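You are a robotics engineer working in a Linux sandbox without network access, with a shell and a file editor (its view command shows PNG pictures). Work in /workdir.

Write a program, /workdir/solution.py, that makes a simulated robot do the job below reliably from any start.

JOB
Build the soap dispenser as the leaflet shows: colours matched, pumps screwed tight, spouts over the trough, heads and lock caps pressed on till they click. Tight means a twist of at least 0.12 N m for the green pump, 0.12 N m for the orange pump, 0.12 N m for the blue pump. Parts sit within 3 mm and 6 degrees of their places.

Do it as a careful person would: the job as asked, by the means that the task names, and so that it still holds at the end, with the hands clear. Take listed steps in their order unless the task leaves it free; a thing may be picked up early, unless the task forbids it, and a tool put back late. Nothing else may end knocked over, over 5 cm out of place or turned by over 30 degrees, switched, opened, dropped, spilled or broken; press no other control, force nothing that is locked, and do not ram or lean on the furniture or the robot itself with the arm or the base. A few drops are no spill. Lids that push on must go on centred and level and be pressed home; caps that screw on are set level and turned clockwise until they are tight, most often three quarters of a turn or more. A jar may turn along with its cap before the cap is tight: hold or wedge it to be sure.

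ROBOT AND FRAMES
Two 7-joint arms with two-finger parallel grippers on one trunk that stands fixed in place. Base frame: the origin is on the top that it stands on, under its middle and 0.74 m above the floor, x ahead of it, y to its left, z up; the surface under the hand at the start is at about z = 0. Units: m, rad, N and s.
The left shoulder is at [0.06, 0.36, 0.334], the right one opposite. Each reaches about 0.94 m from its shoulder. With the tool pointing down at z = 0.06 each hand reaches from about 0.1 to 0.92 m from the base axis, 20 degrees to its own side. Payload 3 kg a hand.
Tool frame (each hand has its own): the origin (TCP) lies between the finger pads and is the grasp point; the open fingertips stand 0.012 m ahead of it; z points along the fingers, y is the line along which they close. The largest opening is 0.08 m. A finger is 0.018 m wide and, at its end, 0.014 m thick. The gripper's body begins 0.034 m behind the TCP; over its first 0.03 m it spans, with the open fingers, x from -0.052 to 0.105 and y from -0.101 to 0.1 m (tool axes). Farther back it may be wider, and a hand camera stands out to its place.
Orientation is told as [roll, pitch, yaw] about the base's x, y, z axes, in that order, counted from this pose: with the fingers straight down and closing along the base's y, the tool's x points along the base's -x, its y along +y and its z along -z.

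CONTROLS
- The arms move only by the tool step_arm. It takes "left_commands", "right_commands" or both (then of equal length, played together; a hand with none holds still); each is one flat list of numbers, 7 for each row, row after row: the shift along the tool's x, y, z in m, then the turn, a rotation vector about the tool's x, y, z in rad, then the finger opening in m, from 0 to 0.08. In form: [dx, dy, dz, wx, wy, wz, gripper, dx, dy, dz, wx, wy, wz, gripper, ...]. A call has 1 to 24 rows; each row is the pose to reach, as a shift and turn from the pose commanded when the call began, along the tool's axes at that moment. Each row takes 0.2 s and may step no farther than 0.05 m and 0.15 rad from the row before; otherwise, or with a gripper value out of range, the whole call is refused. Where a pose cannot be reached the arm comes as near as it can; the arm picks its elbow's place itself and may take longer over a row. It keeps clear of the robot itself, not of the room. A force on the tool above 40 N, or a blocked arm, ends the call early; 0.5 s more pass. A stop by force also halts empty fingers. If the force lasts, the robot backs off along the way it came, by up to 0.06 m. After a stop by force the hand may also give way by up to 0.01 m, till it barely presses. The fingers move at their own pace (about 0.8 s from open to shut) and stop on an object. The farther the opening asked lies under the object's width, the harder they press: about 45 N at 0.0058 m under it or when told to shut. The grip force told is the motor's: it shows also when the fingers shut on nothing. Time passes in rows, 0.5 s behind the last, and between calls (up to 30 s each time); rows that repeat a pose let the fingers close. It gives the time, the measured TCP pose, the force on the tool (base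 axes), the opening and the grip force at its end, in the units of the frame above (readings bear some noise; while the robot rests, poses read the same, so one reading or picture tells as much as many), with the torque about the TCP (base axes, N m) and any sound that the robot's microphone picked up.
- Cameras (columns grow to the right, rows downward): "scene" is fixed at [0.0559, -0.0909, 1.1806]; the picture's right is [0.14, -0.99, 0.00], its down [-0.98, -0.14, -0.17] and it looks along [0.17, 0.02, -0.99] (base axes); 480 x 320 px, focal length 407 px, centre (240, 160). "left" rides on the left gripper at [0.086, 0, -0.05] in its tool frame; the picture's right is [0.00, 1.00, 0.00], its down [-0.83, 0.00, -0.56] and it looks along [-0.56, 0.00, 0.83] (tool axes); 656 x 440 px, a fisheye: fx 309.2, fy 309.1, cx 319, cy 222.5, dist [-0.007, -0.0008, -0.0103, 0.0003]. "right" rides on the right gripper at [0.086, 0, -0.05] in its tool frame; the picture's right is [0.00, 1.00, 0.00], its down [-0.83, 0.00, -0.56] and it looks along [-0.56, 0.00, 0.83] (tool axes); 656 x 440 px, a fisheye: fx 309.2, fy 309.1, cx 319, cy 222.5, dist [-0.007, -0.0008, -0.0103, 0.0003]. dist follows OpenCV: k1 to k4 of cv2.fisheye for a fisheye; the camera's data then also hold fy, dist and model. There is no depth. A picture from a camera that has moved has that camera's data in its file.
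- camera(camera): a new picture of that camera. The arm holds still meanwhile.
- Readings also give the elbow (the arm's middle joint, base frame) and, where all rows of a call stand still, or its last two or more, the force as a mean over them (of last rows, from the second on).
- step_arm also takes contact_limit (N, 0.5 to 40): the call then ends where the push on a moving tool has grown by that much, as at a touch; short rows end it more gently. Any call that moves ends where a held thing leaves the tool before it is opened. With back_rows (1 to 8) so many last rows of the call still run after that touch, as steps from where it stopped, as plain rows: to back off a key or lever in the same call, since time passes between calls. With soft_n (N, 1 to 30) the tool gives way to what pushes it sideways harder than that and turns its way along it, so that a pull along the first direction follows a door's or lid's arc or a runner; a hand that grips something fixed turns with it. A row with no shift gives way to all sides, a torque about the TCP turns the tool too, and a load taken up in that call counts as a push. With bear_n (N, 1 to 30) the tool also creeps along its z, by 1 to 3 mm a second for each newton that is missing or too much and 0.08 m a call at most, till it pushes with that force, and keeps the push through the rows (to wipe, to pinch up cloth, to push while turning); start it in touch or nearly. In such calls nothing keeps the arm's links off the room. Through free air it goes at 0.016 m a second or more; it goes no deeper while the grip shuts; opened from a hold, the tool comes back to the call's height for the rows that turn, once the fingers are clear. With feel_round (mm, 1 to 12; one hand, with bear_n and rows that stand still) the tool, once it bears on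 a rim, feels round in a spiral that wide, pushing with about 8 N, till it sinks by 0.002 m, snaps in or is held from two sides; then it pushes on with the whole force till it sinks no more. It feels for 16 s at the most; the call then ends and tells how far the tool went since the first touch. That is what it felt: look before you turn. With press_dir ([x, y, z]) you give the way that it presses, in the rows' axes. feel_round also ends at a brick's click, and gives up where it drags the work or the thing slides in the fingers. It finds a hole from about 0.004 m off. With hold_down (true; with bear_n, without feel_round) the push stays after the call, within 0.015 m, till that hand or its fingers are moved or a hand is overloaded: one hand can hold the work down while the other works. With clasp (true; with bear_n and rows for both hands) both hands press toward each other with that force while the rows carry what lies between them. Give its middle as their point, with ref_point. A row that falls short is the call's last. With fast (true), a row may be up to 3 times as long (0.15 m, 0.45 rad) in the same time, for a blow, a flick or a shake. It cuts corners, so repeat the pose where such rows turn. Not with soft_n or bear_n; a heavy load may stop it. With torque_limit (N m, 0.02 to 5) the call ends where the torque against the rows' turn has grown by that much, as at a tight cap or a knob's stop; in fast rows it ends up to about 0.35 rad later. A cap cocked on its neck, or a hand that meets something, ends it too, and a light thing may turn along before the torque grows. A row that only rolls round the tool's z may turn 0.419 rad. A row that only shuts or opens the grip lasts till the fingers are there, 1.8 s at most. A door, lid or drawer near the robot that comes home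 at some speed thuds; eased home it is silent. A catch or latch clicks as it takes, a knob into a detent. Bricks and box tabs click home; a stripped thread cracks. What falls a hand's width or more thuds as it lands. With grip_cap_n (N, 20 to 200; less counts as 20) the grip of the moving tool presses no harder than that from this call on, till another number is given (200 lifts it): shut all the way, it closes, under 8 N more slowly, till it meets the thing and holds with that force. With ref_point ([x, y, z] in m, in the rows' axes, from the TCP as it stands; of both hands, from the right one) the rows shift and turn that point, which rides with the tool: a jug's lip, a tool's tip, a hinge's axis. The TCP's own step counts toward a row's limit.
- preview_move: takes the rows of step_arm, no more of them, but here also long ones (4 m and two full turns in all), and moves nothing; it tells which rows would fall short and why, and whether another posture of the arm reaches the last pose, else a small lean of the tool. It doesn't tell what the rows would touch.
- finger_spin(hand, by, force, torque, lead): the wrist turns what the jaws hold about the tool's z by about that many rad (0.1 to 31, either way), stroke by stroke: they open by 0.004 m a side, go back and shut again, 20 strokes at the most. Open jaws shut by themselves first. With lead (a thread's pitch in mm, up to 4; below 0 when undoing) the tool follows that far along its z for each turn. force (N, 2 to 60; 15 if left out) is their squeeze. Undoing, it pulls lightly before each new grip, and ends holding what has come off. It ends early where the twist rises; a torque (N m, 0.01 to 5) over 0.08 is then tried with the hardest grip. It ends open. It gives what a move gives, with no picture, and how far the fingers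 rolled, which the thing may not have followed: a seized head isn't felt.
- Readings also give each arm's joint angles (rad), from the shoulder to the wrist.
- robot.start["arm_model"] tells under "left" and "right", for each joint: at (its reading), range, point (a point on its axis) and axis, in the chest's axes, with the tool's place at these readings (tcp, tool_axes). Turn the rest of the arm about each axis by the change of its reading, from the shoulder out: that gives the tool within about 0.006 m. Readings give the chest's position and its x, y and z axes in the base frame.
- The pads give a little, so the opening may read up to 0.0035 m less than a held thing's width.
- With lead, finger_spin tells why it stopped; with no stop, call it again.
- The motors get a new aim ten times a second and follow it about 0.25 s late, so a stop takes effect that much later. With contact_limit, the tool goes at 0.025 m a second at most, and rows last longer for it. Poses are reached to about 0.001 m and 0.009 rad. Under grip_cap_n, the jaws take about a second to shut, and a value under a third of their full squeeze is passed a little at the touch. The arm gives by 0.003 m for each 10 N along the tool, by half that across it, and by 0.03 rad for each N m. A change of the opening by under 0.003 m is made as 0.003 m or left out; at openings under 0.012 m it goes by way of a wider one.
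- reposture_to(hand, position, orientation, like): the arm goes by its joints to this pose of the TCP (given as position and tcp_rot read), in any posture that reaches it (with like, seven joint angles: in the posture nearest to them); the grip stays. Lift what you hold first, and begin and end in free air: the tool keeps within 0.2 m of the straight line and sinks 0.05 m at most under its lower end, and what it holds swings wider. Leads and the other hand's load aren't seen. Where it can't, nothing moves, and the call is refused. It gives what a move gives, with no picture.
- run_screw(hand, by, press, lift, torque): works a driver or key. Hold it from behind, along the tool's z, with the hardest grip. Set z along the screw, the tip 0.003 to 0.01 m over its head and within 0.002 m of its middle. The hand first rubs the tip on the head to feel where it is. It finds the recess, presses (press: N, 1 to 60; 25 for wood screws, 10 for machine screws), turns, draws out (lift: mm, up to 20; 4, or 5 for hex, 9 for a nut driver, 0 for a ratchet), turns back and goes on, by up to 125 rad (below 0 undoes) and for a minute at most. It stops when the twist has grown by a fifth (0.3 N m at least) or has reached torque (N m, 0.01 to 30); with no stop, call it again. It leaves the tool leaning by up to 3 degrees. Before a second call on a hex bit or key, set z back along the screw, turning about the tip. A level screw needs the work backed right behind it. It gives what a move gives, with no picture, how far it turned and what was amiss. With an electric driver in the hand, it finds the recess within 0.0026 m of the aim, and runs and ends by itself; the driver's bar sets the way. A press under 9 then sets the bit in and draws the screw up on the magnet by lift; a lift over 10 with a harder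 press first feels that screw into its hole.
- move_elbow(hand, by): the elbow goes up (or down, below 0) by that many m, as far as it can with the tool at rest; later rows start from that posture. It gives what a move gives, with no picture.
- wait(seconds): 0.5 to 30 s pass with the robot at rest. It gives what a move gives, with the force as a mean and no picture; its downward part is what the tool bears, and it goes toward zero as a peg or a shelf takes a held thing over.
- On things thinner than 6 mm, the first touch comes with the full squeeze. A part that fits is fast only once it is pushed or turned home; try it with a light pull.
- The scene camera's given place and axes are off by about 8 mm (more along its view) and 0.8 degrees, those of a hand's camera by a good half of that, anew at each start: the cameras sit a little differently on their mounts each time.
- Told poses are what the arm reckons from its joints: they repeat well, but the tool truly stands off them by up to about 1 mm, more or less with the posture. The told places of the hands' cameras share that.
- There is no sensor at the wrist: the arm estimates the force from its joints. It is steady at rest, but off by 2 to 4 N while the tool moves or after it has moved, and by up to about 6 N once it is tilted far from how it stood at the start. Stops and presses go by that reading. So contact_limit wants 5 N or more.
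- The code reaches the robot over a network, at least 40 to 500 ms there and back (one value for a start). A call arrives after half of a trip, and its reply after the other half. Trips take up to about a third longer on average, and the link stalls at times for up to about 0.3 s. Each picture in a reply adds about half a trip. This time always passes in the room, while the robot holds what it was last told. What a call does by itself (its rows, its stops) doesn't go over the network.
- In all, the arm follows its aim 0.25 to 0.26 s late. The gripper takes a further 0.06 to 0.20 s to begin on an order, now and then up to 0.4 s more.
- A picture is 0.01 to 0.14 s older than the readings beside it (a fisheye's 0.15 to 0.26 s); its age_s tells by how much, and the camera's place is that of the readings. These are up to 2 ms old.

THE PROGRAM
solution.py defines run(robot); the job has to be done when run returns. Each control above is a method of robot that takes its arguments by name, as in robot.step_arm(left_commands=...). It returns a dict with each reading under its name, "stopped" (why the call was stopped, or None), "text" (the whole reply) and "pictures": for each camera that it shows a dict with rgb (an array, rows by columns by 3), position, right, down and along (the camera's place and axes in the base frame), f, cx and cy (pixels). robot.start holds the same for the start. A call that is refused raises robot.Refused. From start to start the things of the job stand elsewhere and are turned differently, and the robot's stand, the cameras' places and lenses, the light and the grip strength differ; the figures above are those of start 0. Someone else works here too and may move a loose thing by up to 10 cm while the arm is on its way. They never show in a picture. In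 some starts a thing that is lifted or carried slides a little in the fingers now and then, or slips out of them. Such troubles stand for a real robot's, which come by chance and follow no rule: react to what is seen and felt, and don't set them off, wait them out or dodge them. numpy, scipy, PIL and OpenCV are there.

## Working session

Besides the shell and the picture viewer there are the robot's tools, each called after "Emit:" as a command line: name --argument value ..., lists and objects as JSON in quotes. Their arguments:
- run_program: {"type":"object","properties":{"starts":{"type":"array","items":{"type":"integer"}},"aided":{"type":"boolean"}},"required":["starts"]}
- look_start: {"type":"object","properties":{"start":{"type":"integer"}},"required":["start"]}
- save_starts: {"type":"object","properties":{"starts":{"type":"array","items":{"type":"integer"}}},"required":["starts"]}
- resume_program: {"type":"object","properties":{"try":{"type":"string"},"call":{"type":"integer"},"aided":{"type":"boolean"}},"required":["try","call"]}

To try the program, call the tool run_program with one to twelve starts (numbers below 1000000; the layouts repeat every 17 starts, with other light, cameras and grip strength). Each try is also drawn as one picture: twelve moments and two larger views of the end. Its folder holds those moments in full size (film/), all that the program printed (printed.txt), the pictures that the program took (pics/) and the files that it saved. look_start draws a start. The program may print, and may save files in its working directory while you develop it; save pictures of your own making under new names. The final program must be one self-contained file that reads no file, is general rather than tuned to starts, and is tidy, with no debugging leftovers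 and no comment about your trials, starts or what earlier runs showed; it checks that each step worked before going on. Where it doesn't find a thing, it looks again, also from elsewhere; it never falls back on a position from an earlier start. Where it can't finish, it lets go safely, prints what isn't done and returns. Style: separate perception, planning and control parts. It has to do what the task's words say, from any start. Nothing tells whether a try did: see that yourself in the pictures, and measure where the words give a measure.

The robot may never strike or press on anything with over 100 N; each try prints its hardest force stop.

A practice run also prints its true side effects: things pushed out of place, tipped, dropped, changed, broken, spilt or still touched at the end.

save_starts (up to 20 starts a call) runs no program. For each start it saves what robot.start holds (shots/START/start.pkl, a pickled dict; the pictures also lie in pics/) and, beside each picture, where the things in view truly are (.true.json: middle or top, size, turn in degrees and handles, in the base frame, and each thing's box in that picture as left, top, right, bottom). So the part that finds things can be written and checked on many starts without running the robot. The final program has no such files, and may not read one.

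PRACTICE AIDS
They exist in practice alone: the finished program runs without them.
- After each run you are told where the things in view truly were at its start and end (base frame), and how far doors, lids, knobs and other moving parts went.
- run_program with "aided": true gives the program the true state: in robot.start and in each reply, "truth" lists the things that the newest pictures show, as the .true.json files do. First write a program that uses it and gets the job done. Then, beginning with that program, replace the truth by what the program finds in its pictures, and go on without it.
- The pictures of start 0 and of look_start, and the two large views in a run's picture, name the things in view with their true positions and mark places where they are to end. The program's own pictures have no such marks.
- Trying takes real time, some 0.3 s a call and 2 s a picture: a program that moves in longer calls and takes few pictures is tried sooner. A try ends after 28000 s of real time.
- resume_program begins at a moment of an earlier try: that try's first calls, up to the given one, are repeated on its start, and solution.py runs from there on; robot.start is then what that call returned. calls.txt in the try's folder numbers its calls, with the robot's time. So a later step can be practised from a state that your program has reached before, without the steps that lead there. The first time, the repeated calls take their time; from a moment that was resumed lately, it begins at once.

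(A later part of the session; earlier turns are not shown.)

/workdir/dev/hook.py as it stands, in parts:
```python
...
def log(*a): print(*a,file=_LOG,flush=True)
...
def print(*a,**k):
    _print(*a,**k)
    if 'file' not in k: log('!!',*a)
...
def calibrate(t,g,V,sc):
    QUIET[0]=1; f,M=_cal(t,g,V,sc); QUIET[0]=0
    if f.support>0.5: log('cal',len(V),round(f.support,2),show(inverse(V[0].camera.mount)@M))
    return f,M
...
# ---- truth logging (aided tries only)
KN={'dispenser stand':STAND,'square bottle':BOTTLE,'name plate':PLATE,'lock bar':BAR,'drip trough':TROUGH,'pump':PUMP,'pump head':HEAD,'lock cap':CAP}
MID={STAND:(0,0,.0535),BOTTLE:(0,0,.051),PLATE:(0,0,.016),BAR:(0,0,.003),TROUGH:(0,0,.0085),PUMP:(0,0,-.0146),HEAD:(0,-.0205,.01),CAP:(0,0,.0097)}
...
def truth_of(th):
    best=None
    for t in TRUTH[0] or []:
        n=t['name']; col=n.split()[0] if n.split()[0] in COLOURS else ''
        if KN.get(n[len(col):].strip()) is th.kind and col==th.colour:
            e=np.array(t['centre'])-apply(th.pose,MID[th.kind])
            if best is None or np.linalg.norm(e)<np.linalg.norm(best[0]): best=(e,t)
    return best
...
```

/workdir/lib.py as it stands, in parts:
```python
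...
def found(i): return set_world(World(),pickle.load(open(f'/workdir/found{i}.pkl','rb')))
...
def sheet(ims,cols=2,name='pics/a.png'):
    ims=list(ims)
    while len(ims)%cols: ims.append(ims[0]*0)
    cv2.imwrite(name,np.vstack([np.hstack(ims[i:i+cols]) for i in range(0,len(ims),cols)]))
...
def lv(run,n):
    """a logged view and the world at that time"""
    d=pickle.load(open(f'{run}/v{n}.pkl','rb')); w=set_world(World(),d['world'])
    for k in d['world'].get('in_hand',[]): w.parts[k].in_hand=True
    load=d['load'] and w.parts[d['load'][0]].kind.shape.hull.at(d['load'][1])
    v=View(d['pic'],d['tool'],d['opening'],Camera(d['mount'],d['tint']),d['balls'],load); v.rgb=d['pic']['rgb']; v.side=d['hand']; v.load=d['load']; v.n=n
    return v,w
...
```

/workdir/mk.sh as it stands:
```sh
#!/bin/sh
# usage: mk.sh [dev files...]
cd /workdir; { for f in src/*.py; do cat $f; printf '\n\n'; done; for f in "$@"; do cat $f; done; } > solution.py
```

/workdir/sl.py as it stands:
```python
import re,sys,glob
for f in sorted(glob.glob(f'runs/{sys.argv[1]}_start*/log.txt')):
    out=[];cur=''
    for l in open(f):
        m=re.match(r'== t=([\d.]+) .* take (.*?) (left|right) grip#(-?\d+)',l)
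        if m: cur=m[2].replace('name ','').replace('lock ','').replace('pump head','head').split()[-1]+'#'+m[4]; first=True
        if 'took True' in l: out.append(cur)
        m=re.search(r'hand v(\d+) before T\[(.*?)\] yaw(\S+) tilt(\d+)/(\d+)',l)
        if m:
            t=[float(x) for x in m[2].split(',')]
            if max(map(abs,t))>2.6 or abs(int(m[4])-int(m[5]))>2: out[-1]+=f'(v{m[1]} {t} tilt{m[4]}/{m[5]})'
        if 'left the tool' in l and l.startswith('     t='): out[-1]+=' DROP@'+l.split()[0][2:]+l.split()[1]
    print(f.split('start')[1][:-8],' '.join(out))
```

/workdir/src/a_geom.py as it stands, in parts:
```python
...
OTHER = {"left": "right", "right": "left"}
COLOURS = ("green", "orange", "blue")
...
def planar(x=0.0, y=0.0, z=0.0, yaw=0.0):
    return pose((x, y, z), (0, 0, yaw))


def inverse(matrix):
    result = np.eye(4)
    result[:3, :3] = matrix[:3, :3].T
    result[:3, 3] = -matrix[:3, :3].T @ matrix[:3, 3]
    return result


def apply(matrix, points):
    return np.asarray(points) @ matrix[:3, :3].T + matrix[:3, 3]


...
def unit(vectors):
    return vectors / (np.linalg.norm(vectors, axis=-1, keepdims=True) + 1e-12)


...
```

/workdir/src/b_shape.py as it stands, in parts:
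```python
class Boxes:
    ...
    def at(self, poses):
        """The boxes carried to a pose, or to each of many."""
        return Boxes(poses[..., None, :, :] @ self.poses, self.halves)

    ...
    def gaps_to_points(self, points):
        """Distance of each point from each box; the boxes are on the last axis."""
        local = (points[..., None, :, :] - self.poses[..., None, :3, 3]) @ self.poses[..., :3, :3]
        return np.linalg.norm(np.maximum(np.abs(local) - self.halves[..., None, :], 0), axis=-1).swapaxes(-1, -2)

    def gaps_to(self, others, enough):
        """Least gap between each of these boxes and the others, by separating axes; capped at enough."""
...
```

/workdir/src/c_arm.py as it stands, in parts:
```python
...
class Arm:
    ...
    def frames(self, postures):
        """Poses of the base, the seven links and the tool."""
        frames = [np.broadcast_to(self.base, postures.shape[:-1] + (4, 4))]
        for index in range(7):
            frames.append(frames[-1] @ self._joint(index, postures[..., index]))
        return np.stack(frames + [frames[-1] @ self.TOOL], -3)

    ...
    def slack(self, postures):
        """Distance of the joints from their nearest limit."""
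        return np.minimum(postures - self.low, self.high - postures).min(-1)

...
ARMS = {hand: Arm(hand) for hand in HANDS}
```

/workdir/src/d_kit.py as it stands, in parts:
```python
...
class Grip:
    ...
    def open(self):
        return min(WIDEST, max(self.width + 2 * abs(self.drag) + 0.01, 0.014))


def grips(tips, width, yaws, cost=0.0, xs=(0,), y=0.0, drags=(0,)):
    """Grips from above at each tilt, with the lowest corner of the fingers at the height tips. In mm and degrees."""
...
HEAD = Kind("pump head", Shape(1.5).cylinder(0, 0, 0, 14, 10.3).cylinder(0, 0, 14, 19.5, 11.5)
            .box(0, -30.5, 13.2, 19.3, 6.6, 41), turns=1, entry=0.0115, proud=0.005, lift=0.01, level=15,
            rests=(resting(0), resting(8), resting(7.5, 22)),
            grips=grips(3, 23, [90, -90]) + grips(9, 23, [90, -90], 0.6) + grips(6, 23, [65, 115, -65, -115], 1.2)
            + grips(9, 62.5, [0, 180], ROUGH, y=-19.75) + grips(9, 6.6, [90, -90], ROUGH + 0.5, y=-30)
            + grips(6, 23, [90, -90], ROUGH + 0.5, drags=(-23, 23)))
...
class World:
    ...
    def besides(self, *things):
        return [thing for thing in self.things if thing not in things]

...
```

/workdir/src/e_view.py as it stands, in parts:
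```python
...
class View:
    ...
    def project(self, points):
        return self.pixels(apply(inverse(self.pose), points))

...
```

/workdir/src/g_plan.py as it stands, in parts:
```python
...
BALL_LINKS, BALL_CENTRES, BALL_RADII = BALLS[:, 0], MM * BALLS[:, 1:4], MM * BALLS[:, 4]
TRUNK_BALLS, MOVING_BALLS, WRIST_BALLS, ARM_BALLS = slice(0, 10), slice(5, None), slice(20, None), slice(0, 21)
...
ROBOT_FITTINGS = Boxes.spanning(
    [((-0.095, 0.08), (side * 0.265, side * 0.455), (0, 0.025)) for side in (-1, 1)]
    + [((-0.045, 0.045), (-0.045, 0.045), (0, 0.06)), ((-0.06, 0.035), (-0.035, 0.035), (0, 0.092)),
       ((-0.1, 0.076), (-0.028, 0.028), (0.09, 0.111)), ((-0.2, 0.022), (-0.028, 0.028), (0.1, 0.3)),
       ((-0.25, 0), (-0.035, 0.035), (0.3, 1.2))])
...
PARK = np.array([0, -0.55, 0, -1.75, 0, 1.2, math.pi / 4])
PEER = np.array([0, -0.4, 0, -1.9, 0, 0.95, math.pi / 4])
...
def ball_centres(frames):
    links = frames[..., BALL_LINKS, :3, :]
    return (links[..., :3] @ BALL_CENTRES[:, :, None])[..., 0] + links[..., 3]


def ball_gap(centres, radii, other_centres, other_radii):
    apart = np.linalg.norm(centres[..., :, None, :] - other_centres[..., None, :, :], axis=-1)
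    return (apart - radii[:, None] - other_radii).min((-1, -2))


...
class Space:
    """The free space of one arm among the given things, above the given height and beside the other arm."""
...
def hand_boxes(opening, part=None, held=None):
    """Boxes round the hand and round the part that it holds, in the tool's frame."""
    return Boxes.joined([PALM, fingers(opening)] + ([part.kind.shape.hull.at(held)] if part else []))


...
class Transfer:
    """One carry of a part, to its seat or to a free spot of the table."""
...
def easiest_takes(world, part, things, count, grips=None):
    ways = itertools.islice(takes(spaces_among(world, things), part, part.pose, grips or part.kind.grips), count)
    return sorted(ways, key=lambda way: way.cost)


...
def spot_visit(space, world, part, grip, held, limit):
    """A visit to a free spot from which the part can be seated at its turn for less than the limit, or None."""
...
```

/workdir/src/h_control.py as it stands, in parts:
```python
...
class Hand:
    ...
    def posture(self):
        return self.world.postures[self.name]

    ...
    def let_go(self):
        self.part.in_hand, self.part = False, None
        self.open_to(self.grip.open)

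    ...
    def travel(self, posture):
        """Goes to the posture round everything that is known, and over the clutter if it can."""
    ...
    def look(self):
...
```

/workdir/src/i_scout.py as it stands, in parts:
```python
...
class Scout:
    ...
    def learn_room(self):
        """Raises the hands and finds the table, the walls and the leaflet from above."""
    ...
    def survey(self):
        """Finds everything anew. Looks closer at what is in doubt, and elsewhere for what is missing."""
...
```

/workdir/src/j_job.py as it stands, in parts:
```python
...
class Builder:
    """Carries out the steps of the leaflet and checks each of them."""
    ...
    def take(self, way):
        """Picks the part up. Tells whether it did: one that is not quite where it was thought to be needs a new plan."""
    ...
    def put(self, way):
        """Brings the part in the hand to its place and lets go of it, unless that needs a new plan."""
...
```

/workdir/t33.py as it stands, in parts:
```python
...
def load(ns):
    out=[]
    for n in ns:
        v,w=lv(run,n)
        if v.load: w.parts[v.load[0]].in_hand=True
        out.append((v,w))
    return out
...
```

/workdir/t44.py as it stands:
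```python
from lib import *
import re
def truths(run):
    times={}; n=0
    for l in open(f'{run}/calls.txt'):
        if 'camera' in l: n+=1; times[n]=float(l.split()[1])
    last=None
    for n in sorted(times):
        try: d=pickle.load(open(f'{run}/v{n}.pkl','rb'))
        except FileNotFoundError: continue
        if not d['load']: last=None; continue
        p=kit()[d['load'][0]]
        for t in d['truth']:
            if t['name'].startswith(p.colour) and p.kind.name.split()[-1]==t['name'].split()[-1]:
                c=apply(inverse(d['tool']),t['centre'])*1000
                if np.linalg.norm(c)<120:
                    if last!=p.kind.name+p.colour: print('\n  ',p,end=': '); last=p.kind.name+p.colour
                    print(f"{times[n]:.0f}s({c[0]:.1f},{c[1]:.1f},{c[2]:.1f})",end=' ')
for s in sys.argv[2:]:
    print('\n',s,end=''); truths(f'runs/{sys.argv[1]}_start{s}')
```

```bash
cd /workdir && cat > t45.py <<'E'
from lib import *
c=[]
for run in sorted(glob.glob('runs/029_start*')):
    for f in glob.glob(run+'/v*.pkl'):
        d=pickle.load(open(f,'rb')); eye=(d['tool']@d['mount'])
        for t in d['truth'] or []:
            if 'name plate' in t['name'] and t['tilt']<10:
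                P=planar(*t['centre'],np.radians(t['yaw'])); e=apply(inverse(P),eye[:3,3]); r=np.linalg.norm(e)
                q=apply(inverse(eye),t['centre'])
                if q[2]/r>0.75 and 0.021<t['centre'][2]<0.1 and abs(e[1])/r>0.45: c.append((abs(e[1])/r**3,e[1]>0,t['name'],run,d['n'],P))
ims=[]
for side in(False,True):
    for col in COLOURS:
        for _,s,name,run,n,P in sorted([x for x in c if x[1]==side and x[2].startswith(col)],key=lambda x:-x[0])[:2]:
            v,w=lv(run,n); sg=1 if side else -1
            X,Z=np.meshgrid(np.linspace(0.028,-0.028,336)*sg,np.linspace(0.02,-0.02,240))
            im=cv2.remap(v.rgb,v.project(apply(P,np.stack([X,0*X+0.002*sg,Z],-1))).astype(np.float32),None,cv2.INTER_CUBIC)
            im=(255*(im/255.)**0.7).astype(np.uint8)[...,::-1].copy(); cv2.putText(im,f"{'+y' if side else '-y'} {run[-2:]} v{n}",(3,14),0,0.5,(0,255,255)); ims.append(im)
sheet(ims,6)
E
python t45.py
```

```text
(no output)
```

View /workdir/pics/a.png

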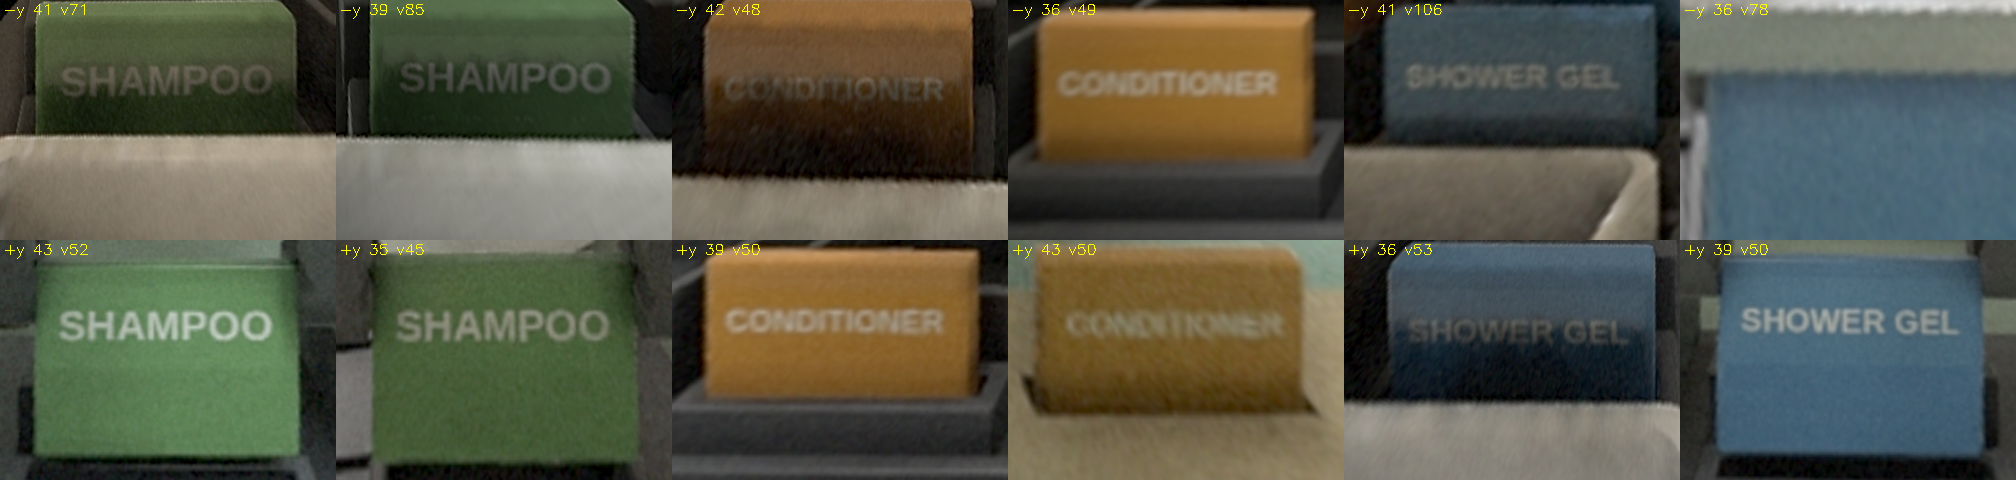

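```bash
cd /workdir
cat > dev/exp_slide.py <<'E'
def _build(s):
    w=s.world
    s.scout.calibrate(s.scout.learn_room()); s.scout.survey()
    for part,G in ((w.parts[4],grips(62,46,[0])),(w.parts[0],grips(9,4,[0])),(w.parts[3],grips(2,32,[0])),(w.parts[14],HEAD.grips[:18]),(w.parts[1],grips(22.8,4,[0]))):
        try:
            ways=easiest_takes(w,part,w.besides(part),3,G)
            if not ways: log('no way',part); continue
            way=ways[0]; home=way.take
            if not s.take(way): continue
            hand=s.crew.loaded; out=[]
            def note():
                hand.look(); t=truth_of(part)
                if t and np.linalg.norm(t[0])<0.05: out.append(f"{CLK[0]:.0f}:"+','.join(f'{x:.1f}' for x in apply(inverse(hand.pose),t[1]['centre'])[[0,2]]*1000)+f"/{t[1]['tilt']}")
            try:
                note(); start=hand.posture.copy()
                for k in range(2):
                    for q in (PEER,PARK,PARK+(0.3,0.3,0,0,0,0.3,1.2),PARK+(-0.3,0.5,0,-0.2,0,0.7,-0.8),start):
                        hand.travel(q); note()
            finally: log('SLIDE',part,' '.join(out))
            s.put(Transfer(part,way.hand,way.grip,None,spot_visit(Space(w,way.hand,w.things),w,part,way.grip,hand.held,np.inf)))
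        except Trouble as t:
            print(part,t); h=s.crew.loaded
            if h: h.let_go(); part.pose=None
Builder.build=_build
E
./mk.sh dev/hook.py dev/exp_slide.py
```

```text
(no output)
```

Emit:
run_program --starts '[38,39,44]' --aided true

```text
start 38: the program crashed; ended at 232 s after 125 calls; force stops 0; side effects: none; picture: runs/030_start38/film.png
truly, at the start (base frame, m): dispenser stand middle [0.333, -0.12, 0.054], turned 87.0 degrees; green square bottle middle [0.442, 0.119, 0.051], turned -21.0 degrees; green name plate middle [0.279, 0.116, 0.022], turned -71.0 degrees; orange square bottle middle [0.152, -0.136, 0.051], turned -18.0 degrees; orange name plate middle [0.256, 0.182, 0.022], turned -71.0 degrees; blue square bottle middle [0.17, -0.013, 0.051], turned -176.0 degrees; blue name plate middle [0.233, 0.248, 0.022], turned -71.0 degrees; lock bar middle [0.476, -0.129, 0.015], turned -95.0 degrees; drip trough middle [0.369, 0.199, 0.009], turned -86.0 degrees; green pump middle [0.42, -0.498, 0.076], turned -128.0 degrees; green pump head middle [0.231, -0.307, 0.01], turned -102.0 degrees; orange pump middle [0.506, -0.387, 0.076], turned -128.0 degrees; orange pump head middle [0.283, -0.597, 0.01], turned 100.0 degrees; blue pump middle [0.463, -0.443, 0.076], turned -128.0 degrees; blue pump head middle [0.417, -0.637, 0.01], turned 106.0 degrees; lock cap middle [0.13, -0.243, 0.01], turned -62.0 degrees
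truly, at the end (base frame, m): dispenser stand middle [0.333, -0.12, 0.054], turned 87.0 degrees; green square bottle middle [0.442, 0.119, 0.051], turned -21.0 degrees; green name plate middle [0.279, 0.116, 0.022], turned -71.0 degrees; orange square bottle middle [0.152, -0.136, 0.051], turned -18.0 degrees; orange name plate middle [0.256, 0.182, 0.022], turned -71.0 degrees; blue square bottle middle [0.17, -0.013, 0.051], turned -176.0 degrees; blue name plate middle [0.233, 0.248, 0.022], turned -71.0 degrees; lock bar middle [0.476, -0.129, 0.015], turned -95.0 degrees; drip trough middle [0.369, 0.199, 0.009], turned -86.0 degrees; green pump middle [0.42, -0.498, 0.076], turned -128.0 degrees; green pump head middle [0.231, -0.307, 0.01], turned -102.0 degrees; orange pump middle [0.506, -0.387, 0.076], turned -128.0 degrees; orange pump head middle [0.283, -0.597, 0.01], turned 100.0 degrees; blue pump middle [0.463, -0.443, 0.076], turned -128.0 degrees; blue pump head middle [0.417, -0.637, 0.01], turned 106.0 degrees; lock cap middle [0.13, -0.243, 0.01], turned -62.0 degrees
Traceback (most recent call last):
  File "solution.py", line 2152, in run
    builder.build()
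    ~~~~~~~~~~~~~^^
  File "solution.py", line 2276, in _build
    if not s.take(way): continue
           ~~~~~~^^^^^
  File "solution.py", line 2203, in g
    if before: log(before(s,*a,**k))
                   ~~~~~~^^^^^^^^^^
  File "solution.py", line 2208, in <lambda>
    _trace(Builder,'take',lambda s,w:f"== t={CLK[0]} cpu={time.process_time():.0f} take {w.part} {w.hand} grip#{w.part.kind.grips.index(w.grip) if w.grip in w.part.kind.grips else -1} {w.grip.cost:.1f}+{w.take.cost:.1f}+{w.leave.cost:.1f} {'' if w.seats else 'RELAY '+show(w.leave.place)}",lambda s,r,w:f'   took {r} w={s.crew.hands[w.hand].width}')
                                                                                                                                                                                                                             ^^^^^^^^^^^^
AttributeError: 'NoneType' object has no attribute 'cost'

start 39: the program crashed; ended at 236 s after 134 calls; force stops 0; side effects: none; picture: runs/030_start39/film.png
truly, at the start (base frame, m): dispenser stand middle [0.204, -0.088, 0.054], turned -61.0 degrees; green square bottle middle [0.392, 0.218, 0.051], turned 84.0 degrees; green name plate middle [0.21, 0.159, 0.022], turned -91.0 degrees; orange square bottle middle [0.348, 0.117, 0.051], turned 59.0 degrees; orange name plate middle [0.21, 0.229, 0.022], turned -91.0 degrees; blue square bottle middle [0.511, 0.249, 0.051], turned 176.0 degrees; blue name plate middle [0.211, 0.299, 0.022], turned -91.0 degrees; lock bar middle [0.427, -0.059, 0.015], turned -72.0 degrees; drip trough middle [0.276, 0.33, 0.009], turned -92.0 degrees; green pump middle [0.384, -0.428, 0.076], turned -84.0 degrees; green pump head middle [0.228, -0.413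, 0.018], turned 7.0 degrees; orange pump middle [0.369, -0.289, 0.076], turned -84.0 degrees; orange pump head middle [0.377, -0.51, 0.01], turned 82.0 degrees; blue pump middle [0.376, -0.359, 0.076], turned -84.0 degrees; blue pump head middle [0.487, -0.315, 0.01], turned -133.0 degrees; lock cap middle [0.16, 0.088, 0.01], turned -108.0 degrees
truly, at the end (base frame, m): dispenser stand middle [0.204, -0.088, 0.054], turned -61.0 degrees; green square bottle middle [0.392, 0.218, 0.051], turned 84.0 degrees; green name plate middle [0.21, 0.159, 0.022], turned -91.0 degrees; orange square bottle middle [0.348, 0.117, 0.051], turned 59.0 degrees; orange name plate middle [0.21, 0.229, 0.022], turned -91.0 degrees; blue square bottle middle [0.511, 0.249, 0.051], turned 176.0 degrees; blue name plate middle [0.211, 0.299, 0.022], turned -91.0 degrees; lock bar middle [0.427, -0.059, 0.015], turned -72.0 degrees; drip trough middle [0.276, 0.33, 0.009], turned -92.0 degrees; green pump middle [0.384, -0.428, 0.076], turned -84.0 degrees; green pump head middle [0.228, -0.413, 0.018], turned 7.0 degrees; orange pump middle [0.369, -0.289, 0.076], turned -84.0 degrees; orange pump head middle [0.377, -0.51, 0.01], turned 82.0 degrees; blue pump head middle [0.487, -0.315, 0.01], turned -133.0 degrees; lock cap middle [0.16, 0.088, 0.01], turned -108.0 degrees; lock cap middle [0.395, -0.215, 0.01], turned 32.0 degrees
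Traceback (most recent call last):
  File "solution.py", line 2152, in run
    builder.build()
    ~~~~~~~~~~~~~^^
  File "solution.py", line 2276, in _build
    if not s.take(way): continue
           ~~~~~~^^^^^
  File "solution.py", line 2203, in g
    if before: log(before(s,*a,**k))
                   ~~~~~~^^^^^^^^^^
  File "solution.py", line 2208, in <lambda>
    _trace(Builder,'take',lambda s,w:f"== t={CLK[0]} cpu={time.process_time():.0f} take {w.part} {w.hand} grip#{w.part.kind.grips.index(w.grip) if w.grip in w.part.kind.grips else -1} {w.grip.cost:.1f}+{w.take.cost:.1f}+{w.leave.cost:.1f} {'' if w.seats else 'RELAY '+show(w.leave.place)}",lambda s,r,w:f'   took {r} w={s.crew.hands[w.hand].width}')
                                                                                                                                                                                                                             ^^^^^^^^^^^^
AttributeError: 'NoneType' object has no attribute 'cost'

start 44: the program crashed; ended at 155 s after 118 calls; force stops 0; side effects: none; picture: runs/030_start44/film.png
truly, at the start (base frame, m): dispenser stand middle [0.318, -0.13, 0.054], turned -93.0 degrees; green square bottle middle [0.399, 0.172, 0.051], turned -15.0 degrees; green name plate middle [0.191, 0.104, 0.022], turned -57.0 degrees; orange square bottle middle [0.42, 0.087, 0.051], turned 73.0 degrees; orange name plate middle [0.152, 0.163, 0.022], turned -57.0 degrees; blue square bottle middle [0.158, -0.057, 0.051], turned -91.0 degrees; blue name plate middle [0.114, 0.221, 0.022], turned -57.0 degrees; lock bar middle [0.461, -0.153, 0.015], turned -98.0 degrees; drip trough middle [0.299, 0.139, 0.009], turned -64.0 degrees; green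 pump middle [0.35, -0.568, 0.076], turned -96.0 degrees; green pump head middle [0.191, -0.393, 0.01], turned -51.0 degrees; orange pump middle [0.364, -0.429, 0.076], turned -96.0 degrees; orange pump head middle [0.175, -0.249, 0.01], turned -87.0 degrees; blue pump middle [0.357, -0.499, 0.076], turned -96.0 degrees; blue pump head middle [0.354, -0.332, 0.01], turned -31.0 degrees; lock cap middle [0.242, -0.32, 0.01], turned -107.0 degrees
truly, at the end (base frame, m): dispenser stand middle [0.318, -0.13, 0.054], turned -93.0 degrees; green square bottle middle [0.399, 0.172, 0.051], turned -15.0 degrees; green name plate middle [0.191, 0.104, 0.022], turned -57.0 degrees; orange square bottle middle [0.42, 0.087, 0.051], turned 73.0 degrees; orange name plate middle [0.152, 0.163, 0.022], turned -57.0 degrees; blue square bottle middle [0.158, -0.057, 0.051], turned -91.0 degrees; blue name plate middle [0.114, 0.221, 0.022], turned -57.0 degrees; lock bar middle [0.461, -0.153, 0.015], turned -98.0 degrees; drip trough middle [0.299, 0.139, 0.009], turned -64.0 degrees; green pump middle [0.35, -0.568, 0.076], turned -96.0 degrees; green pump head middle [0.191, -0.393, 0.01], turned -51.0 degrees; orange pump middle [0.364, -0.429, 0.076], turned -96.0 degrees; orange pump head middle [0.175, -0.249, 0.01], turned -87.0 degrees; blue pump middle [0.357, -0.499, 0.076], turned -96.0 degrees; blue pump head middle [0.354, -0.332, 0.01], turned -31.0 degrees; lock cap middle [0.242, -0.32, 0.01], turned -107.0 degrees
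Traceback (most recent call last):
  File "solution.py", line 2152, in run
    builder.build()
    ~~~~~~~~~~~~~^^
  File "solution.py", line 2276, in _build
    if not s.take(way): continue
           ~~~~~~^^^^^
  File "solution.py", line 2203, in g
    if before: log(before(s,*a,**k))
                   ~~~~~~^^^^^^^^^^
  File "solution.py", line 2208, in <lambda>
    _trace(Builder,'take',lambda s,w:f"== t={CLK[0]} cpu={time.process_time():.0f} take {w.part} {w.hand} grip#{w.part.kind.grips.index(w.grip) if w.grip in w.part.kind.grips else -1} {w.grip.cost:.1f}+{w.take.cost:.1f}+{w.leave.cost:.1f} {'' if w.seats else 'RELAY '+show(w.leave.place)}",lambda s,r,w:f'   took {r} w={s.crew.hands[w.hand].width}')
                                                                                                                                                                                                                             ^^^^^^^^^^^^
AttributeError: 'NoneType' object has no attribute 'cost'
```

```bash
cd /workdir; grep -h "SLIDE\|no way \|took" runs/030_start*/log.txt | cut -c1-260
```

```text
(no output)
```

```bash
cd /workdir && sed -i 's/way=ways\[0\]; home=way.take/way=ways[0]; way.leave=way.take/' dev/exp_slide.py && ./mk.sh dev/hook.py dev/exp_slide.py
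```

```text
(no output)
```

Emit:
run_program --starts '[38,39,44]' --aided true

```text
start 38: the program ran to its end; ended at 799 s after 463 calls; force stops 0; side effects: none; picture: runs/031_start38/film.png
truly, at the start (base frame, m): dispenser stand middle [0.333, -0.12, 0.054], turned 87.0 degrees; green square bottle middle [0.442, 0.119, 0.051], turned -21.0 degrees; green name plate middle [0.279, 0.116, 0.022], turned -71.0 degrees; orange square bottle middle [0.152, -0.136, 0.051], turned -18.0 degrees; orange name plate middle [0.256, 0.182, 0.022], turned -71.0 degrees; blue square bottle middle [0.17, -0.013, 0.051], turned -176.0 degrees; blue name plate middle [0.233, 0.248, 0.022], turned -71.0 degrees; lock bar middle [0.476, -0.129, 0.015], turned -95.0 degrees; drip trough middle [0.369, 0.199, 0.009], turned -86.0 degrees; green pump middle [0.42, -0.498, 0.076], turned -128.0 degrees; green pump head middle [0.231, -0.307, 0.01], turned -102.0 degrees; orange pump middle [0.506, -0.387, 0.076], turned -128.0 degrees; orange pump head middle [0.283, -0.597, 0.01], turned 100.0 degrees; blue pump middle [0.463, -0.443, 0.076], turned -128.0 degrees; blue pump head middle [0.417, -0.637, 0.01], turned 106.0 degrees; lock cap middle [0.13, -0.243, 0.01], turned -62.0 degrees
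truly, at the end (base frame, m): dispenser stand middle [0.356, -0.065, 0.054], turned 85.0 degrees; green square bottle middle [0.139, -0.709, 0.051], turned -135.0 degrees; green name plate middle [0.581, -0.548, 0.016], turned -135.0 degrees; orange square bottle middle [0.152, -0.136, 0.051], turned -18.0 degrees; orange name plate middle [0.422, 0.211, 0.016], turned -135.0 degrees; blue square bottle middle [0.17, -0.013, 0.051], turned -176.0 degrees; blue name plate middle [0.233, 0.248, 0.022], turned -71.0 degrees; lock bar middle [0.476, -0.129, 0.015], turned -95.0 degrees; drip trough middle [0.368, 0.199, 0.009], turned -85.0 degrees; green pump middle [0.42, -0.498, 0.076], turned -128.0 degrees; green pump head middle [0.231, -0.307, 0.01], turned -102.0 degrees; orange pump middle [0.506, -0.387, 0.076], turned -128.0 degrees; orange pump head middle [0.283, -0.597, 0.01], turned 100.0 degrees; blue pump middle [0.463, -0.443, 0.076], turned -128.0 degrees; blue pump head middle [0.417, -0.637, 0.01], turned 106.0 degrees; lock cap middle [0.13, -0.243, 0.01], turned -62.0 degrees
trough the right arm finds no free path
orange pump head the right arm finds no free path
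not done: green name plate, orange name plate, blue name plate, trough, green bottle, orange bottle, blue bottle, lock bar, lock cap, lock cap, green pump, orange pump, blue pump, green pump head, orange pump head, blue pump head

start 39: the program ran to its end; ended at 747 s after 465 calls; force stops 0; side effects: none; picture: runs/031_start39/film.png
truly, at the start (base frame, m): dispenser stand middle [0.204, -0.088, 0.054], turned -61.0 degrees; green square bottle middle [0.392, 0.218, 0.051], turned 84.0 degrees; green name plate middle [0.21, 0.159, 0.022], turned -91.0 degrees; orange square bottle middle [0.348, 0.117, 0.051], turned 59.0 degrees; orange name plate middle [0.21, 0.229, 0.022], turned -91.0 degrees; blue square bottle middle [0.511, 0.249, 0.051], turned 176.0 degrees; blue name plate middle [0.211, 0.299, 0.022], turned -91.0 degrees; lock bar middle [0.427, -0.059, 0.015], turned -72.0 degrees; drip trough middle [0.276, 0.33, 0.009], turned -92.0 degrees; green pump middle [0.384, -0.428, 0.076], turned -84.0 degrees; green pump head middle [0.228, -0.413, 0.018], turned 7.0 degrees; orange pump middle [0.369, -0.289, 0.076], turned -84.0 degrees; orange pump head middle [0.377, -0.51, 0.01], turned 82.0 degrees; blue pump middle [0.376, -0.359, 0.076], turned -84.0 degrees; blue pump head middle [0.487, -0.315, 0.01], turned -133.0 degrees; lock cap middle [0.16, 0.088, 0.01], turned -108.0 degrees
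truly, at the end (base frame, m): dispenser stand middle [0.271, -0.104, 0.054], turned -57.0 degrees; green square bottle middle [0.58, -0.502, 0.051], turned -45.0 degrees; green name plate middle [0.261, -0.625, 0.016], turned 135.0 degrees; orange square bottle middle [0.348, 0.117, 0.051], turned 59.0 degrees; orange name plate middle [0.3, 0.018, 0.016], turned -90.0 degrees; blue square bottle middle [0.511, 0.249, 0.051], turned 176.0 degrees; blue name plate middle [0.211, 0.299, 0.022], turned -91.0 degrees; lock bar middle [0.427, -0.059, 0.015], turned -72.0 degrees; drip trough middle [0.141, -0.704, 0.009], turned 135.0 degrees; green pump middle [0.385, -0.428, 0.076], turned -81.0 degrees; green pump head middle [0.228, -0.413, 0.018], turned 7.0 degrees; orange pump middle [0.369, -0.289, 0.076], turned -84.0 degrees; orange pump head middle [0.441, -0.623, 0.01], turned 89.0 degrees; blue pump middle [0.376, -0.359, 0.076], turned -84.0 degrees; blue pump head middle [0.487, -0.315, 0.01], turned -133.0 degrees; lock cap middle [0.16, 0.088, 0.01], turned -108.0 degrees
not done: green name plate, orange name plate, blue name plate, trough, green bottle, orange bottle, blue bottle, lock bar, lock cap, lock cap, green pump, orange pump, blue pump, green pump head, orange pump head, blue pump head

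start 44: the program ran to its end; ended at 498 s after 353 calls; force stops 0; side effects: none; picture: runs/031_start44/film.png
truly, at the start (base frame, m): dispenser stand middle [0.318, -0.13, 0.054], turned -93.0 degrees; green square bottle middle [0.399, 0.172, 0.051], turned -15.0 degrees; green name plate middle [0.191, 0.104, 0.022], turned -57.0 degrees; orange square bottle middle [0.42, 0.087, 0.051], turned 73.0 degrees; orange name plate middle [0.152, 0.163, 0.022], turned -57.0 degrees; blue square bottle middle [0.158, -0.057, 0.051], turned -91.0 degrees; blue name plate middle [0.114, 0.221, 0.022], turned -57.0 degrees; lock bar middle [0.461, -0.153, 0.015], turned -98.0 degrees; drip trough middle [0.299, 0.139, 0.009], turned -64.0 degrees; green pump middle [0.35, -0.568, 0.076], turned -96.0 degrees; green pump head middle [0.191, -0.393, 0.01], turned -51.0 degrees; orange pump middle [0.364, -0.429, 0.076], turned -96.0 degrees; orange pump head middle [0.175, -0.249, 0.01], turned -87.0 degrees; blue pump middle [0.357, -0.499, 0.076], turned -96.0 degrees; blue pump head middle [0.354, -0.332, 0.01], turned -31.0 degrees; lock cap middle [0.242, -0.32, 0.01], turned -107.0 degrees
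truly, at the end (base frame, m): dispenser stand middle [0.318, -0.13, 0.054], turned -93.0 degrees; green square bottle middle [0.521, -0.1, 0.03], turned -8.0 degrees; green name plate middle [0.577, -0.479, 0.002], turned -155.0 degrees; orange square bottle middle [0.42, 0.087, 0.051], turned 73.0 degrees; orange name plate middle [0.3, 0.21, 0.016], turned -45.0 degrees; blue square bottle middle [0.158, -0.057, 0.051], turned -91.0 degrees; blue name plate middle [0.114, 0.221, 0.022], turned -57.0 degrees; lock bar middle [0.456, -0.154, 0.015], turned -100.0 degrees; drip trough middle [0.18, -0.67, 0.009], turned 136.0 degrees; green pump middle [0.35, -0.568, 0.076], turned -96.0 degrees; green pump head middle [0.191, -0.393, 0.01], turned -51.0 degrees; orange pump middle [0.364, -0.429, 0.076], turned -96.0 degrees; orange pump head middle [0.175, -0.249, 0.01], turned -87.0 degrees; blue pump middle [0.357, -0.499, 0.076], turned -96.0 degrees; blue pump head middle [0.354, -0.332, 0.01], turned -31.0 degrees; lock cap middle [0.242, -0.32, 0.01], turned -107.0 degrees
green bottle the green bottle did not stay as it was set down
green name plate the right arm was stopped on its way: stopped (right hand): the held thing left the tool; the commanded pose is now the measured one
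orange pump head the left arm refuses its path: it found no way there; nothing moved
not done: green name plate, orange name plate, blue name plate, trough, green bottle, orange bottle, blue bottle, lock bar, lock cap, lock cap, green pump, orange pump, blue pump, green pump head, orange pump head, blue pump head
```

```bash
cd /workdir; grep -h "SLIDE\|no way \|took" runs/031_start*/log.txt | cut -c1-260
```

```text
   took True w=0.0459
SLIDE green bottle 300:-0.2,23.4/0 306:-0.6,23.4/31 309:-0.4,23.6/0 314:-0.6,23.1/0 319:-0.5,23.6/0 325:-0.3,23.5/0 331:-0.6,23.6/31 335:-0.6,23.6/0 339:0.2,23.3/0 345:-0.5,22.8/0 354:-1.0,23.1/0
   took True w=0.004
SLIDE green name plate 412:-1.5,5.9/0 419:-1.9,6.2/31 422:-1.5,6.7/0 426:-1.9,6.1/0 432:-2.0,6.1/0 439:-2.2,6.9/0 445:-1.6,6.5/32 449:-1.8,6.5/0 454:-1.9,6.0/0 460:-2.5,6.5/0 464:-1.8,6.9/0
   took True w=0.0314
SLIDE trough 514:0.4,5.8/0 520:-0.3,5.5/31 523:0.3,5.4/0 528:-0.4,5.8/0 533:-0.3,5.9/0 540:-0.0,6.9/0 547:-1.0,12.3/31 550:-0.5,12.7/0 555:-1.4,12.4/0 560:-1.1,11.7/0 566:-1.0,11.8/0
   took True w=0.0231
SLIDE orange pump head 606:20.2,3.1/0 617:20.3,3.4/32 621:19.7,3.9/0 626:20.3,3.4/0 632:20.1,3.9/0 646:19.8,3.8/0 657:19.6,4.0/32 660:20.0,3.5/0 664:20.6,3.1/0 670:19.9,3.8/0 680:19.6,3.3/0
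   took True w=0.003
SLIDE orange name plate 713:-1.2,20.6/1 720:-0.9,20.7/31 723:-1.1,20.5/0 727:-1.8,20.8/0 733:-1.1,20.8/0 741:-1.2,20.7/0 748:-0.9,20.8/32 751:-1.7,20.6/0 755:-1.5,20.2/0 761:-0.9,20.9/0 768:-1.3,20.2/0
   took True w=0.046
SLIDE green bottle 266:-0.9,22.2/0 272:0.1,22.2/31 275:-0.3,22.3/1 280:-0.1,21.9/1 285:-0.9,22.1/0 291:-0.6,22.4/0 297:-0.9,22.5/31 300:0.1,22.2/0 304:-0.5,21.8/0 309:-0.5,22.4/0 315:-1.0,22.4/0
   took True w=0.004
SLIDE green name plate 363:-2.1,6.1/0 369:-1.9,6.0/32 371:-1.9,5.8/0 376:-1.6,6.3/1 381:-2.3,5.4/0 386:-2.4,5.8/0 392:-1.8,6.2/32 395:-1.9,6.0/0 399:-1.1,6.0/1 404:-2.1,5.6/0 411:-3.0,5.8/0
   took True w=0.0312
SLIDE trough 460:-1.1,6.0/0 466:-0.1,5.6/32 469:-0.1,5.3/0 473:-0.1,7.2/0 479:-1.3,6.7/0 486:-0.2,7.5/0 494:-0.3,7.6/31 496:-0.6,6.9/0 501:-0.1,6.8/0 506:-1.2,6.5/0 512:-1.3,10.9/0
   took True w=0.022
SLIDE orange pump head 562:7.9,22.0/0 570:8.2,21.5/16 573:8.2,21.7/47 577:8.0,21.1/47 582:7.0,21.6/48 590:8.6,23.3/1 598:7.5,22.3/17 601:6.9,22.4/48 605:7.7,21.8/48 610:7.2,22.5/48 618:8.5,23.1/1
   took True w=0.0028
SLIDE orange name plate 668:-2.1,22.1/0 674:-1.4,21.3/32 677:-1.3,21.3/0 681:-1.5,21.6/0 686:-1.9,21.6/0 692:-1.9,21.1/0 698:-0.9,21.9/32 700:-1.9,21.2/0 705:-1.3,21.3/0 711:-1.7,21.7/0 718:-2.1,24.0/0
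   took True w=0.046
SLIDE green bottle 202:0.4,22.3/0 207:-0.1,23.4/32 209:0.0,22.6/0 213:0.1,23.2/0 217:0.7,22.5/0 223:0.6,23.3/0 228:0.2,23.0/31 230:0.4,22.6/0 234:-0.1,22.5/0 239:-0.2,22.4/1 246:-0.2,22.8/0
   took True w=0.004
SLIDE green name plate 290:-0.2,5.4/0 295:-0.8,5.5/32 297:-0.8,6.2/0 300:-1.2,6.0/0 305:-0.6,5.9/0
   took True w=0.0312
SLIDE trough 326:-0.1,5.5/0 332:0.1,5.4/31 334:0.4,5.4/0 339:-0.4,4.8/0 343:-0.1,4.9/0 348:-0.3,5.0/0 354:0.0,5.5/31 356:0.2,4.7/0 360:-0.2,8.7/0 364:0.4,8.7/0 370:-0.0,8.1/0
   REFUSED left from [-0.553, -0.04, -0.098, -1.824, -0.11, 1.756, 0.181] to [-1.202, 0.478, -0.101, -1.89, -0.214, 2.308, -0.417] other [0.0, -0.55, -0.0, -1.75, -0.0, 1.2, 0.79] it found no way there; nothing moved
   REFUSED left from [-0.857, 0.218, -0.122, -1.859, -0.157, 2.032, -0.124] to [-1.202, 0.478, -0.101, -1.89, -0.214, 2.308, -0.417] other [0.0, -0.55, -0.0, -1.75, -0.0, 1.2, 0.79] it found no way there; nothing moved
   REFUSED left from [-1.016, 0.349, -0.126, -1.873, -0.176, 2.168, -0.273] to [-1.202, 0.478, -0.101, -1.89, -0.214, 2.308, -0.417] other [0.0, -0.55, -0.0, -1.75, -0.0, 1.2, 0.79] it found no way there; nothing moved
!! orange pump head the left arm refuses its path: it found no way there; nothing moved
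   took True w=0.0032
SLIDE orange name plate 428:-1.2,18.1/0 434:-1.8,19.2/32 436:-1.8,19.0/0 440:-2.0,18.7/0 445:-1.4,18.7/0 450:-1.6,19.1/0 456:-1.5,18.3/31 459:-1.5,18.5/0 463:-2.3,19.2/0 468:-1.7,19.0/0 474:-1.6,19.3/0
```

```bash
cd /workdir
cat > t46.py <<'E'
from lib import *
import re
w=found(0)
for f in sorted(glob.glob('runs/029_start*/log.txt')+glob.glob('runs/031_start*/log.txt')+[x for a in sys.argv[1:] for x in glob.glob(f'runs/{a}_start*/log.txt')]):
    L=open(f).read().split('\n')
    for i,l in enumerate(L):
        m=re.match(r'   REFUSED (\w+) from (\[.*?\]) to (\[.*?\]) other (\[.*?\]) (.*)',l)
        if not m or L[i+1].startswith('   REFUSED'): continue
        a,b,o=[np.array(eval(m[k])) for k in(2,3,4)]; arm=ARMS[m[1]]
        Q=np.linspace(a,b,12); F=arm.frames(Q); c=ball_centres(F); hand=hand_boxes(0.08).at(F[:,-1])
        oc=ball_centres(ARMS[OTHER[m[1]]].frames(o))
        g1=(hand.gaps_to_points(c[:,ARM_BALLS])-BALL_RADII[ARM_BALLS][:,None]); k1=np.unravel_index(g1.argmin(),g1.shape)
        g2=ball_gap(c[:,WRIST_BALLS],BALL_RADII[WRIST_BALLS],c[:,TRUNK_BALLS],BALL_RADII[TRUNK_BALLS])
        g3=(hand.gaps_to_points(oc)-BALL_RADII[:,None]).min(); g4=hand.gaps_to(ROBOT_FITTINGS,0.2).min(); g5=(ROBOT_FITTINGS.gaps_to_points(c[:,MOVING_BALLS]).min(-1)-BALL_RADII[MOVING_BALLS]).min()
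        T=F[:,-1,:3,3]; dev=max(np.linalg.norm(np.cross(T-T[0],unit(T[-1]-T[0])),axis=1)); sink=min(T[0,2],T[-1,2])-T[:,2].min()
        print(f[7:15],'FATAL' if L[i+1].startswith('!!') else '     ',m[1][0],b,f'self {g1.min()*1000:.0f}@{tuple(map(int,k1))} trunk {g2.min()*1000:.0f} other {g3*1000:.0f} fit {g4*1000:.0f}/{g5*1000:.0f} slack {arm.slack(Q).min():.2f} dev {dev*1000:.0f} sink {sink*1000:.0f}',(T[-1]*1000).round().astype(int))
E
python t46.py | sed 's/  */ /g'
```

```text
9_start3 FATAL l [-1.312 -1.576 1.283 -2.952 1.289 1.512 2.797] self 107@(0, 7, 0) trunk 58 other 478 fit 200/235 slack 0.08 dev 0 sink 0 [328 295 194]
9_start3 FATAL l [-1.325 -1.461 1.222 -2.952 1.208 1.61 3.072] self 108@(8, 7, 2) trunk 60 other 462 fit 200/238 slack 0.08 dev 0 sink 0 [324 282 202]
9_start3 l [ 0.611 -0.015 -0.699 -2.606 -2.074 2.782 0.424] self 63@(0, 1, 2) trunk 37 other 532 fit 129/212 slack 0.10 dev 35 sink 1 [521 329 172]
9_start3 r [ 1.082 0.193 -1.166 -2.567 -2.782 3.667 -1.962] self 85@(11, 5, 5) trunk 108 other 409 fit 172/207 slack 0.05 dev 43 sink 0 [ 340 -352 138]
9_start3 l [-1.119 0.097 0.518 -2.384 1.419 2.98 0.19 ] self 176@(0, 20, 1) trunk 177 other 329 fit 200/175 slack 0.42 dev 14 sink 0 [490 6 225]
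9_start3 FATAL l [-1.174 0.709 -0.174 -1.482 -0.118 2.046 2.966] self 134@(0, 20, 5) trunk 344 other 43 fit 142/56 slack 1.02 dev 4 sink 0 [ 204 -314 156]
9_start3 FATAL l [-1.174 0.709 -0.174 -1.483 -0.118 2.047 2.966] self 133@(0, 20, 5) trunk 345 other 43 fit 142/56 slack 1.02 dev 4 sink 0 [ 204 -314 155]
9_start3 FATAL l [-1.174 0.71 -0.174 -1.482 -0.118 2.046 2.966] self 133@(0, 20, 5) trunk 345 other 43 fit 142/56 slack 1.02 dev 4 sink 0 [ 204 -314 155]
9_start3 FATAL l [-1.174 0.709 -0.174 -1.482 -0.118 2.046 2.966] self 133@(0, 20, 5) trunk 345 other 43 fit 142/56 slack 1.02 dev 4 sink 0 [ 204 -314 156]
9_start3 FATAL l [-1.175 0.709 -0.173 -1.482 -0.119 2.046 2.966] self 134@(0, 20, 5) trunk 345 other 43 fit 142/55 slack 1.02 dev 4 sink 0 [ 203 -314 156]
9_start3 FATAL l [-1.174 0.71 -0.174 -1.482 -0.118 2.046 2.966] self 134@(0, 20, 5) trunk 344 other 43 fit 142/56 slack 1.02 dev 4 sink 0 [ 204 -314 155]
9_start3 FATAL l [-1.174 0.709 -0.174 -1.483 -0.118 2.047 2.966] self 133@(0, 20, 5) trunk 343 other 43 fit 142/56 slack 1.02 dev 4 sink 0 [ 204 -314 155]
9_start3 r [ 1.824 -0.257 -0.611 -2.792 2.499 3.627 -1.079] self 61@(11, 5, 5) trunk 65 other 191 fit 100/113 slack 0.09 dev 23 sink 0 [ 219 -156 171]
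9_start4 FATAL l [-1.57 -1.49 1.286 -2.916 1.276 1.587 4.144] self 78@(11, 7, 0) trunk 69 other 418 fit 174/245 slack 0.12 dev 1 sink 0 [318 229 193]
9_start4 l [-0.241 -0.013 0.214 -2.647 -2.16 3.338 2.193] self 157@(0, 20, 5) trunk 108 other 658 fit 200/196 slack 0.38 dev 5 sink 0 [429 455 159]
9_start4 l [ 1.31 0.066 -1.516 -2.447 -2.502 3.59 1.425] self 138@(11, 5, 0) trunk 98 other 600 fit 200/245 slack 0.13 dev 12 sink 1 [453 372 199]
9_start4 FATAL l [-1.293 -1.334 1.243 -2.954 1.236 1.739 4.039] self 89@(11, 7, 0) trunk 58 other 488 fit 192/229 slack 0.08 dev 1 sink 0 [335 286 190]
9_start4 FATAL l [-1.5 -1.468 1.362 -2.971 1.348 1.637 4.257] self 72@(11, 7, 0) trunk 50 other 421 fit 163/242 slack 0.07 dev 3 sink 0 [308 237 169]
9_start4 l [-0.526 -0.151 -0.442 -2.688 1.564 3.094 0.394] self 60@(0, 5, 5) trunk 57 other 198 fit -2/7 slack 0.18 dev 47 sink 0 [253 -40 205]
9_start4 r [-1.166 -0.383 0.957 -2.91 1.752 2.728 0.873] self 44@(0, 1, 0) trunk 36 other 691 fit 60/151 slack 0.13 dev 81 sink 0 [ 390 -497 159]
9_start4 FATAL l [-1.199 0.494 -0.135 -1.774 0.083 2.263 2.556] self 140@(0, 20, 5) trunk 326 other 67 fit 146/69 slack 1.23 dev 4 sink 0 [ 224 -277 185]
9_start4 FATAL r [ 1.07 0.344 0.341 -2.748 2.794 3.655 0.991] self 22@(11, 1, 6) trunk 73 other 356 fit 46/31 slack 0.06 dev 1 sink 0 [ 114 -238 76]
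9_start4 l [ 0.549 0.128 -0.025 -2.728 1.998 3.179 2.952] self 32@(0, 1, 0) trunk 107 other 640 fit 63/177 slack 0.06 dev 16 sink 6 [389 449 85]
9_start4 l [-0.422 -0.086 0.386 -2.748 2.77 3.648 -0.44 ] self 59@(11, 2, 0) trunk 104 other 514 fit 152/196 slack 0.07 dev 28 sink 0 [279 282 155]
9_start4 l [-1.466 -0.063 0.65 -2.444 1.824 3.077 1.104] self 40@(0, 2, 2) trunk 41 other 194 fit 30/98 slack 0.11 dev 72 sink 3 [361 -69 263]
9_start4 l [-0.584 0.086 -0.111 -2.435 1.869 3.084 1.573] self 123@(0, 5, 0) trunk 123 other 262 fit 159/184 slack 0.10 dev 7 sink 0 [401 -20 193]
1_start4 FATAL l [-1.202 0.478 -0.101 -1.89 -0.214 2.308 -0.417] self 162@(0, 20, 0) trunk 295 other 39 fit 124/72 slack 0.87 dev 3 sink 0 [ 204 -247 152]
```

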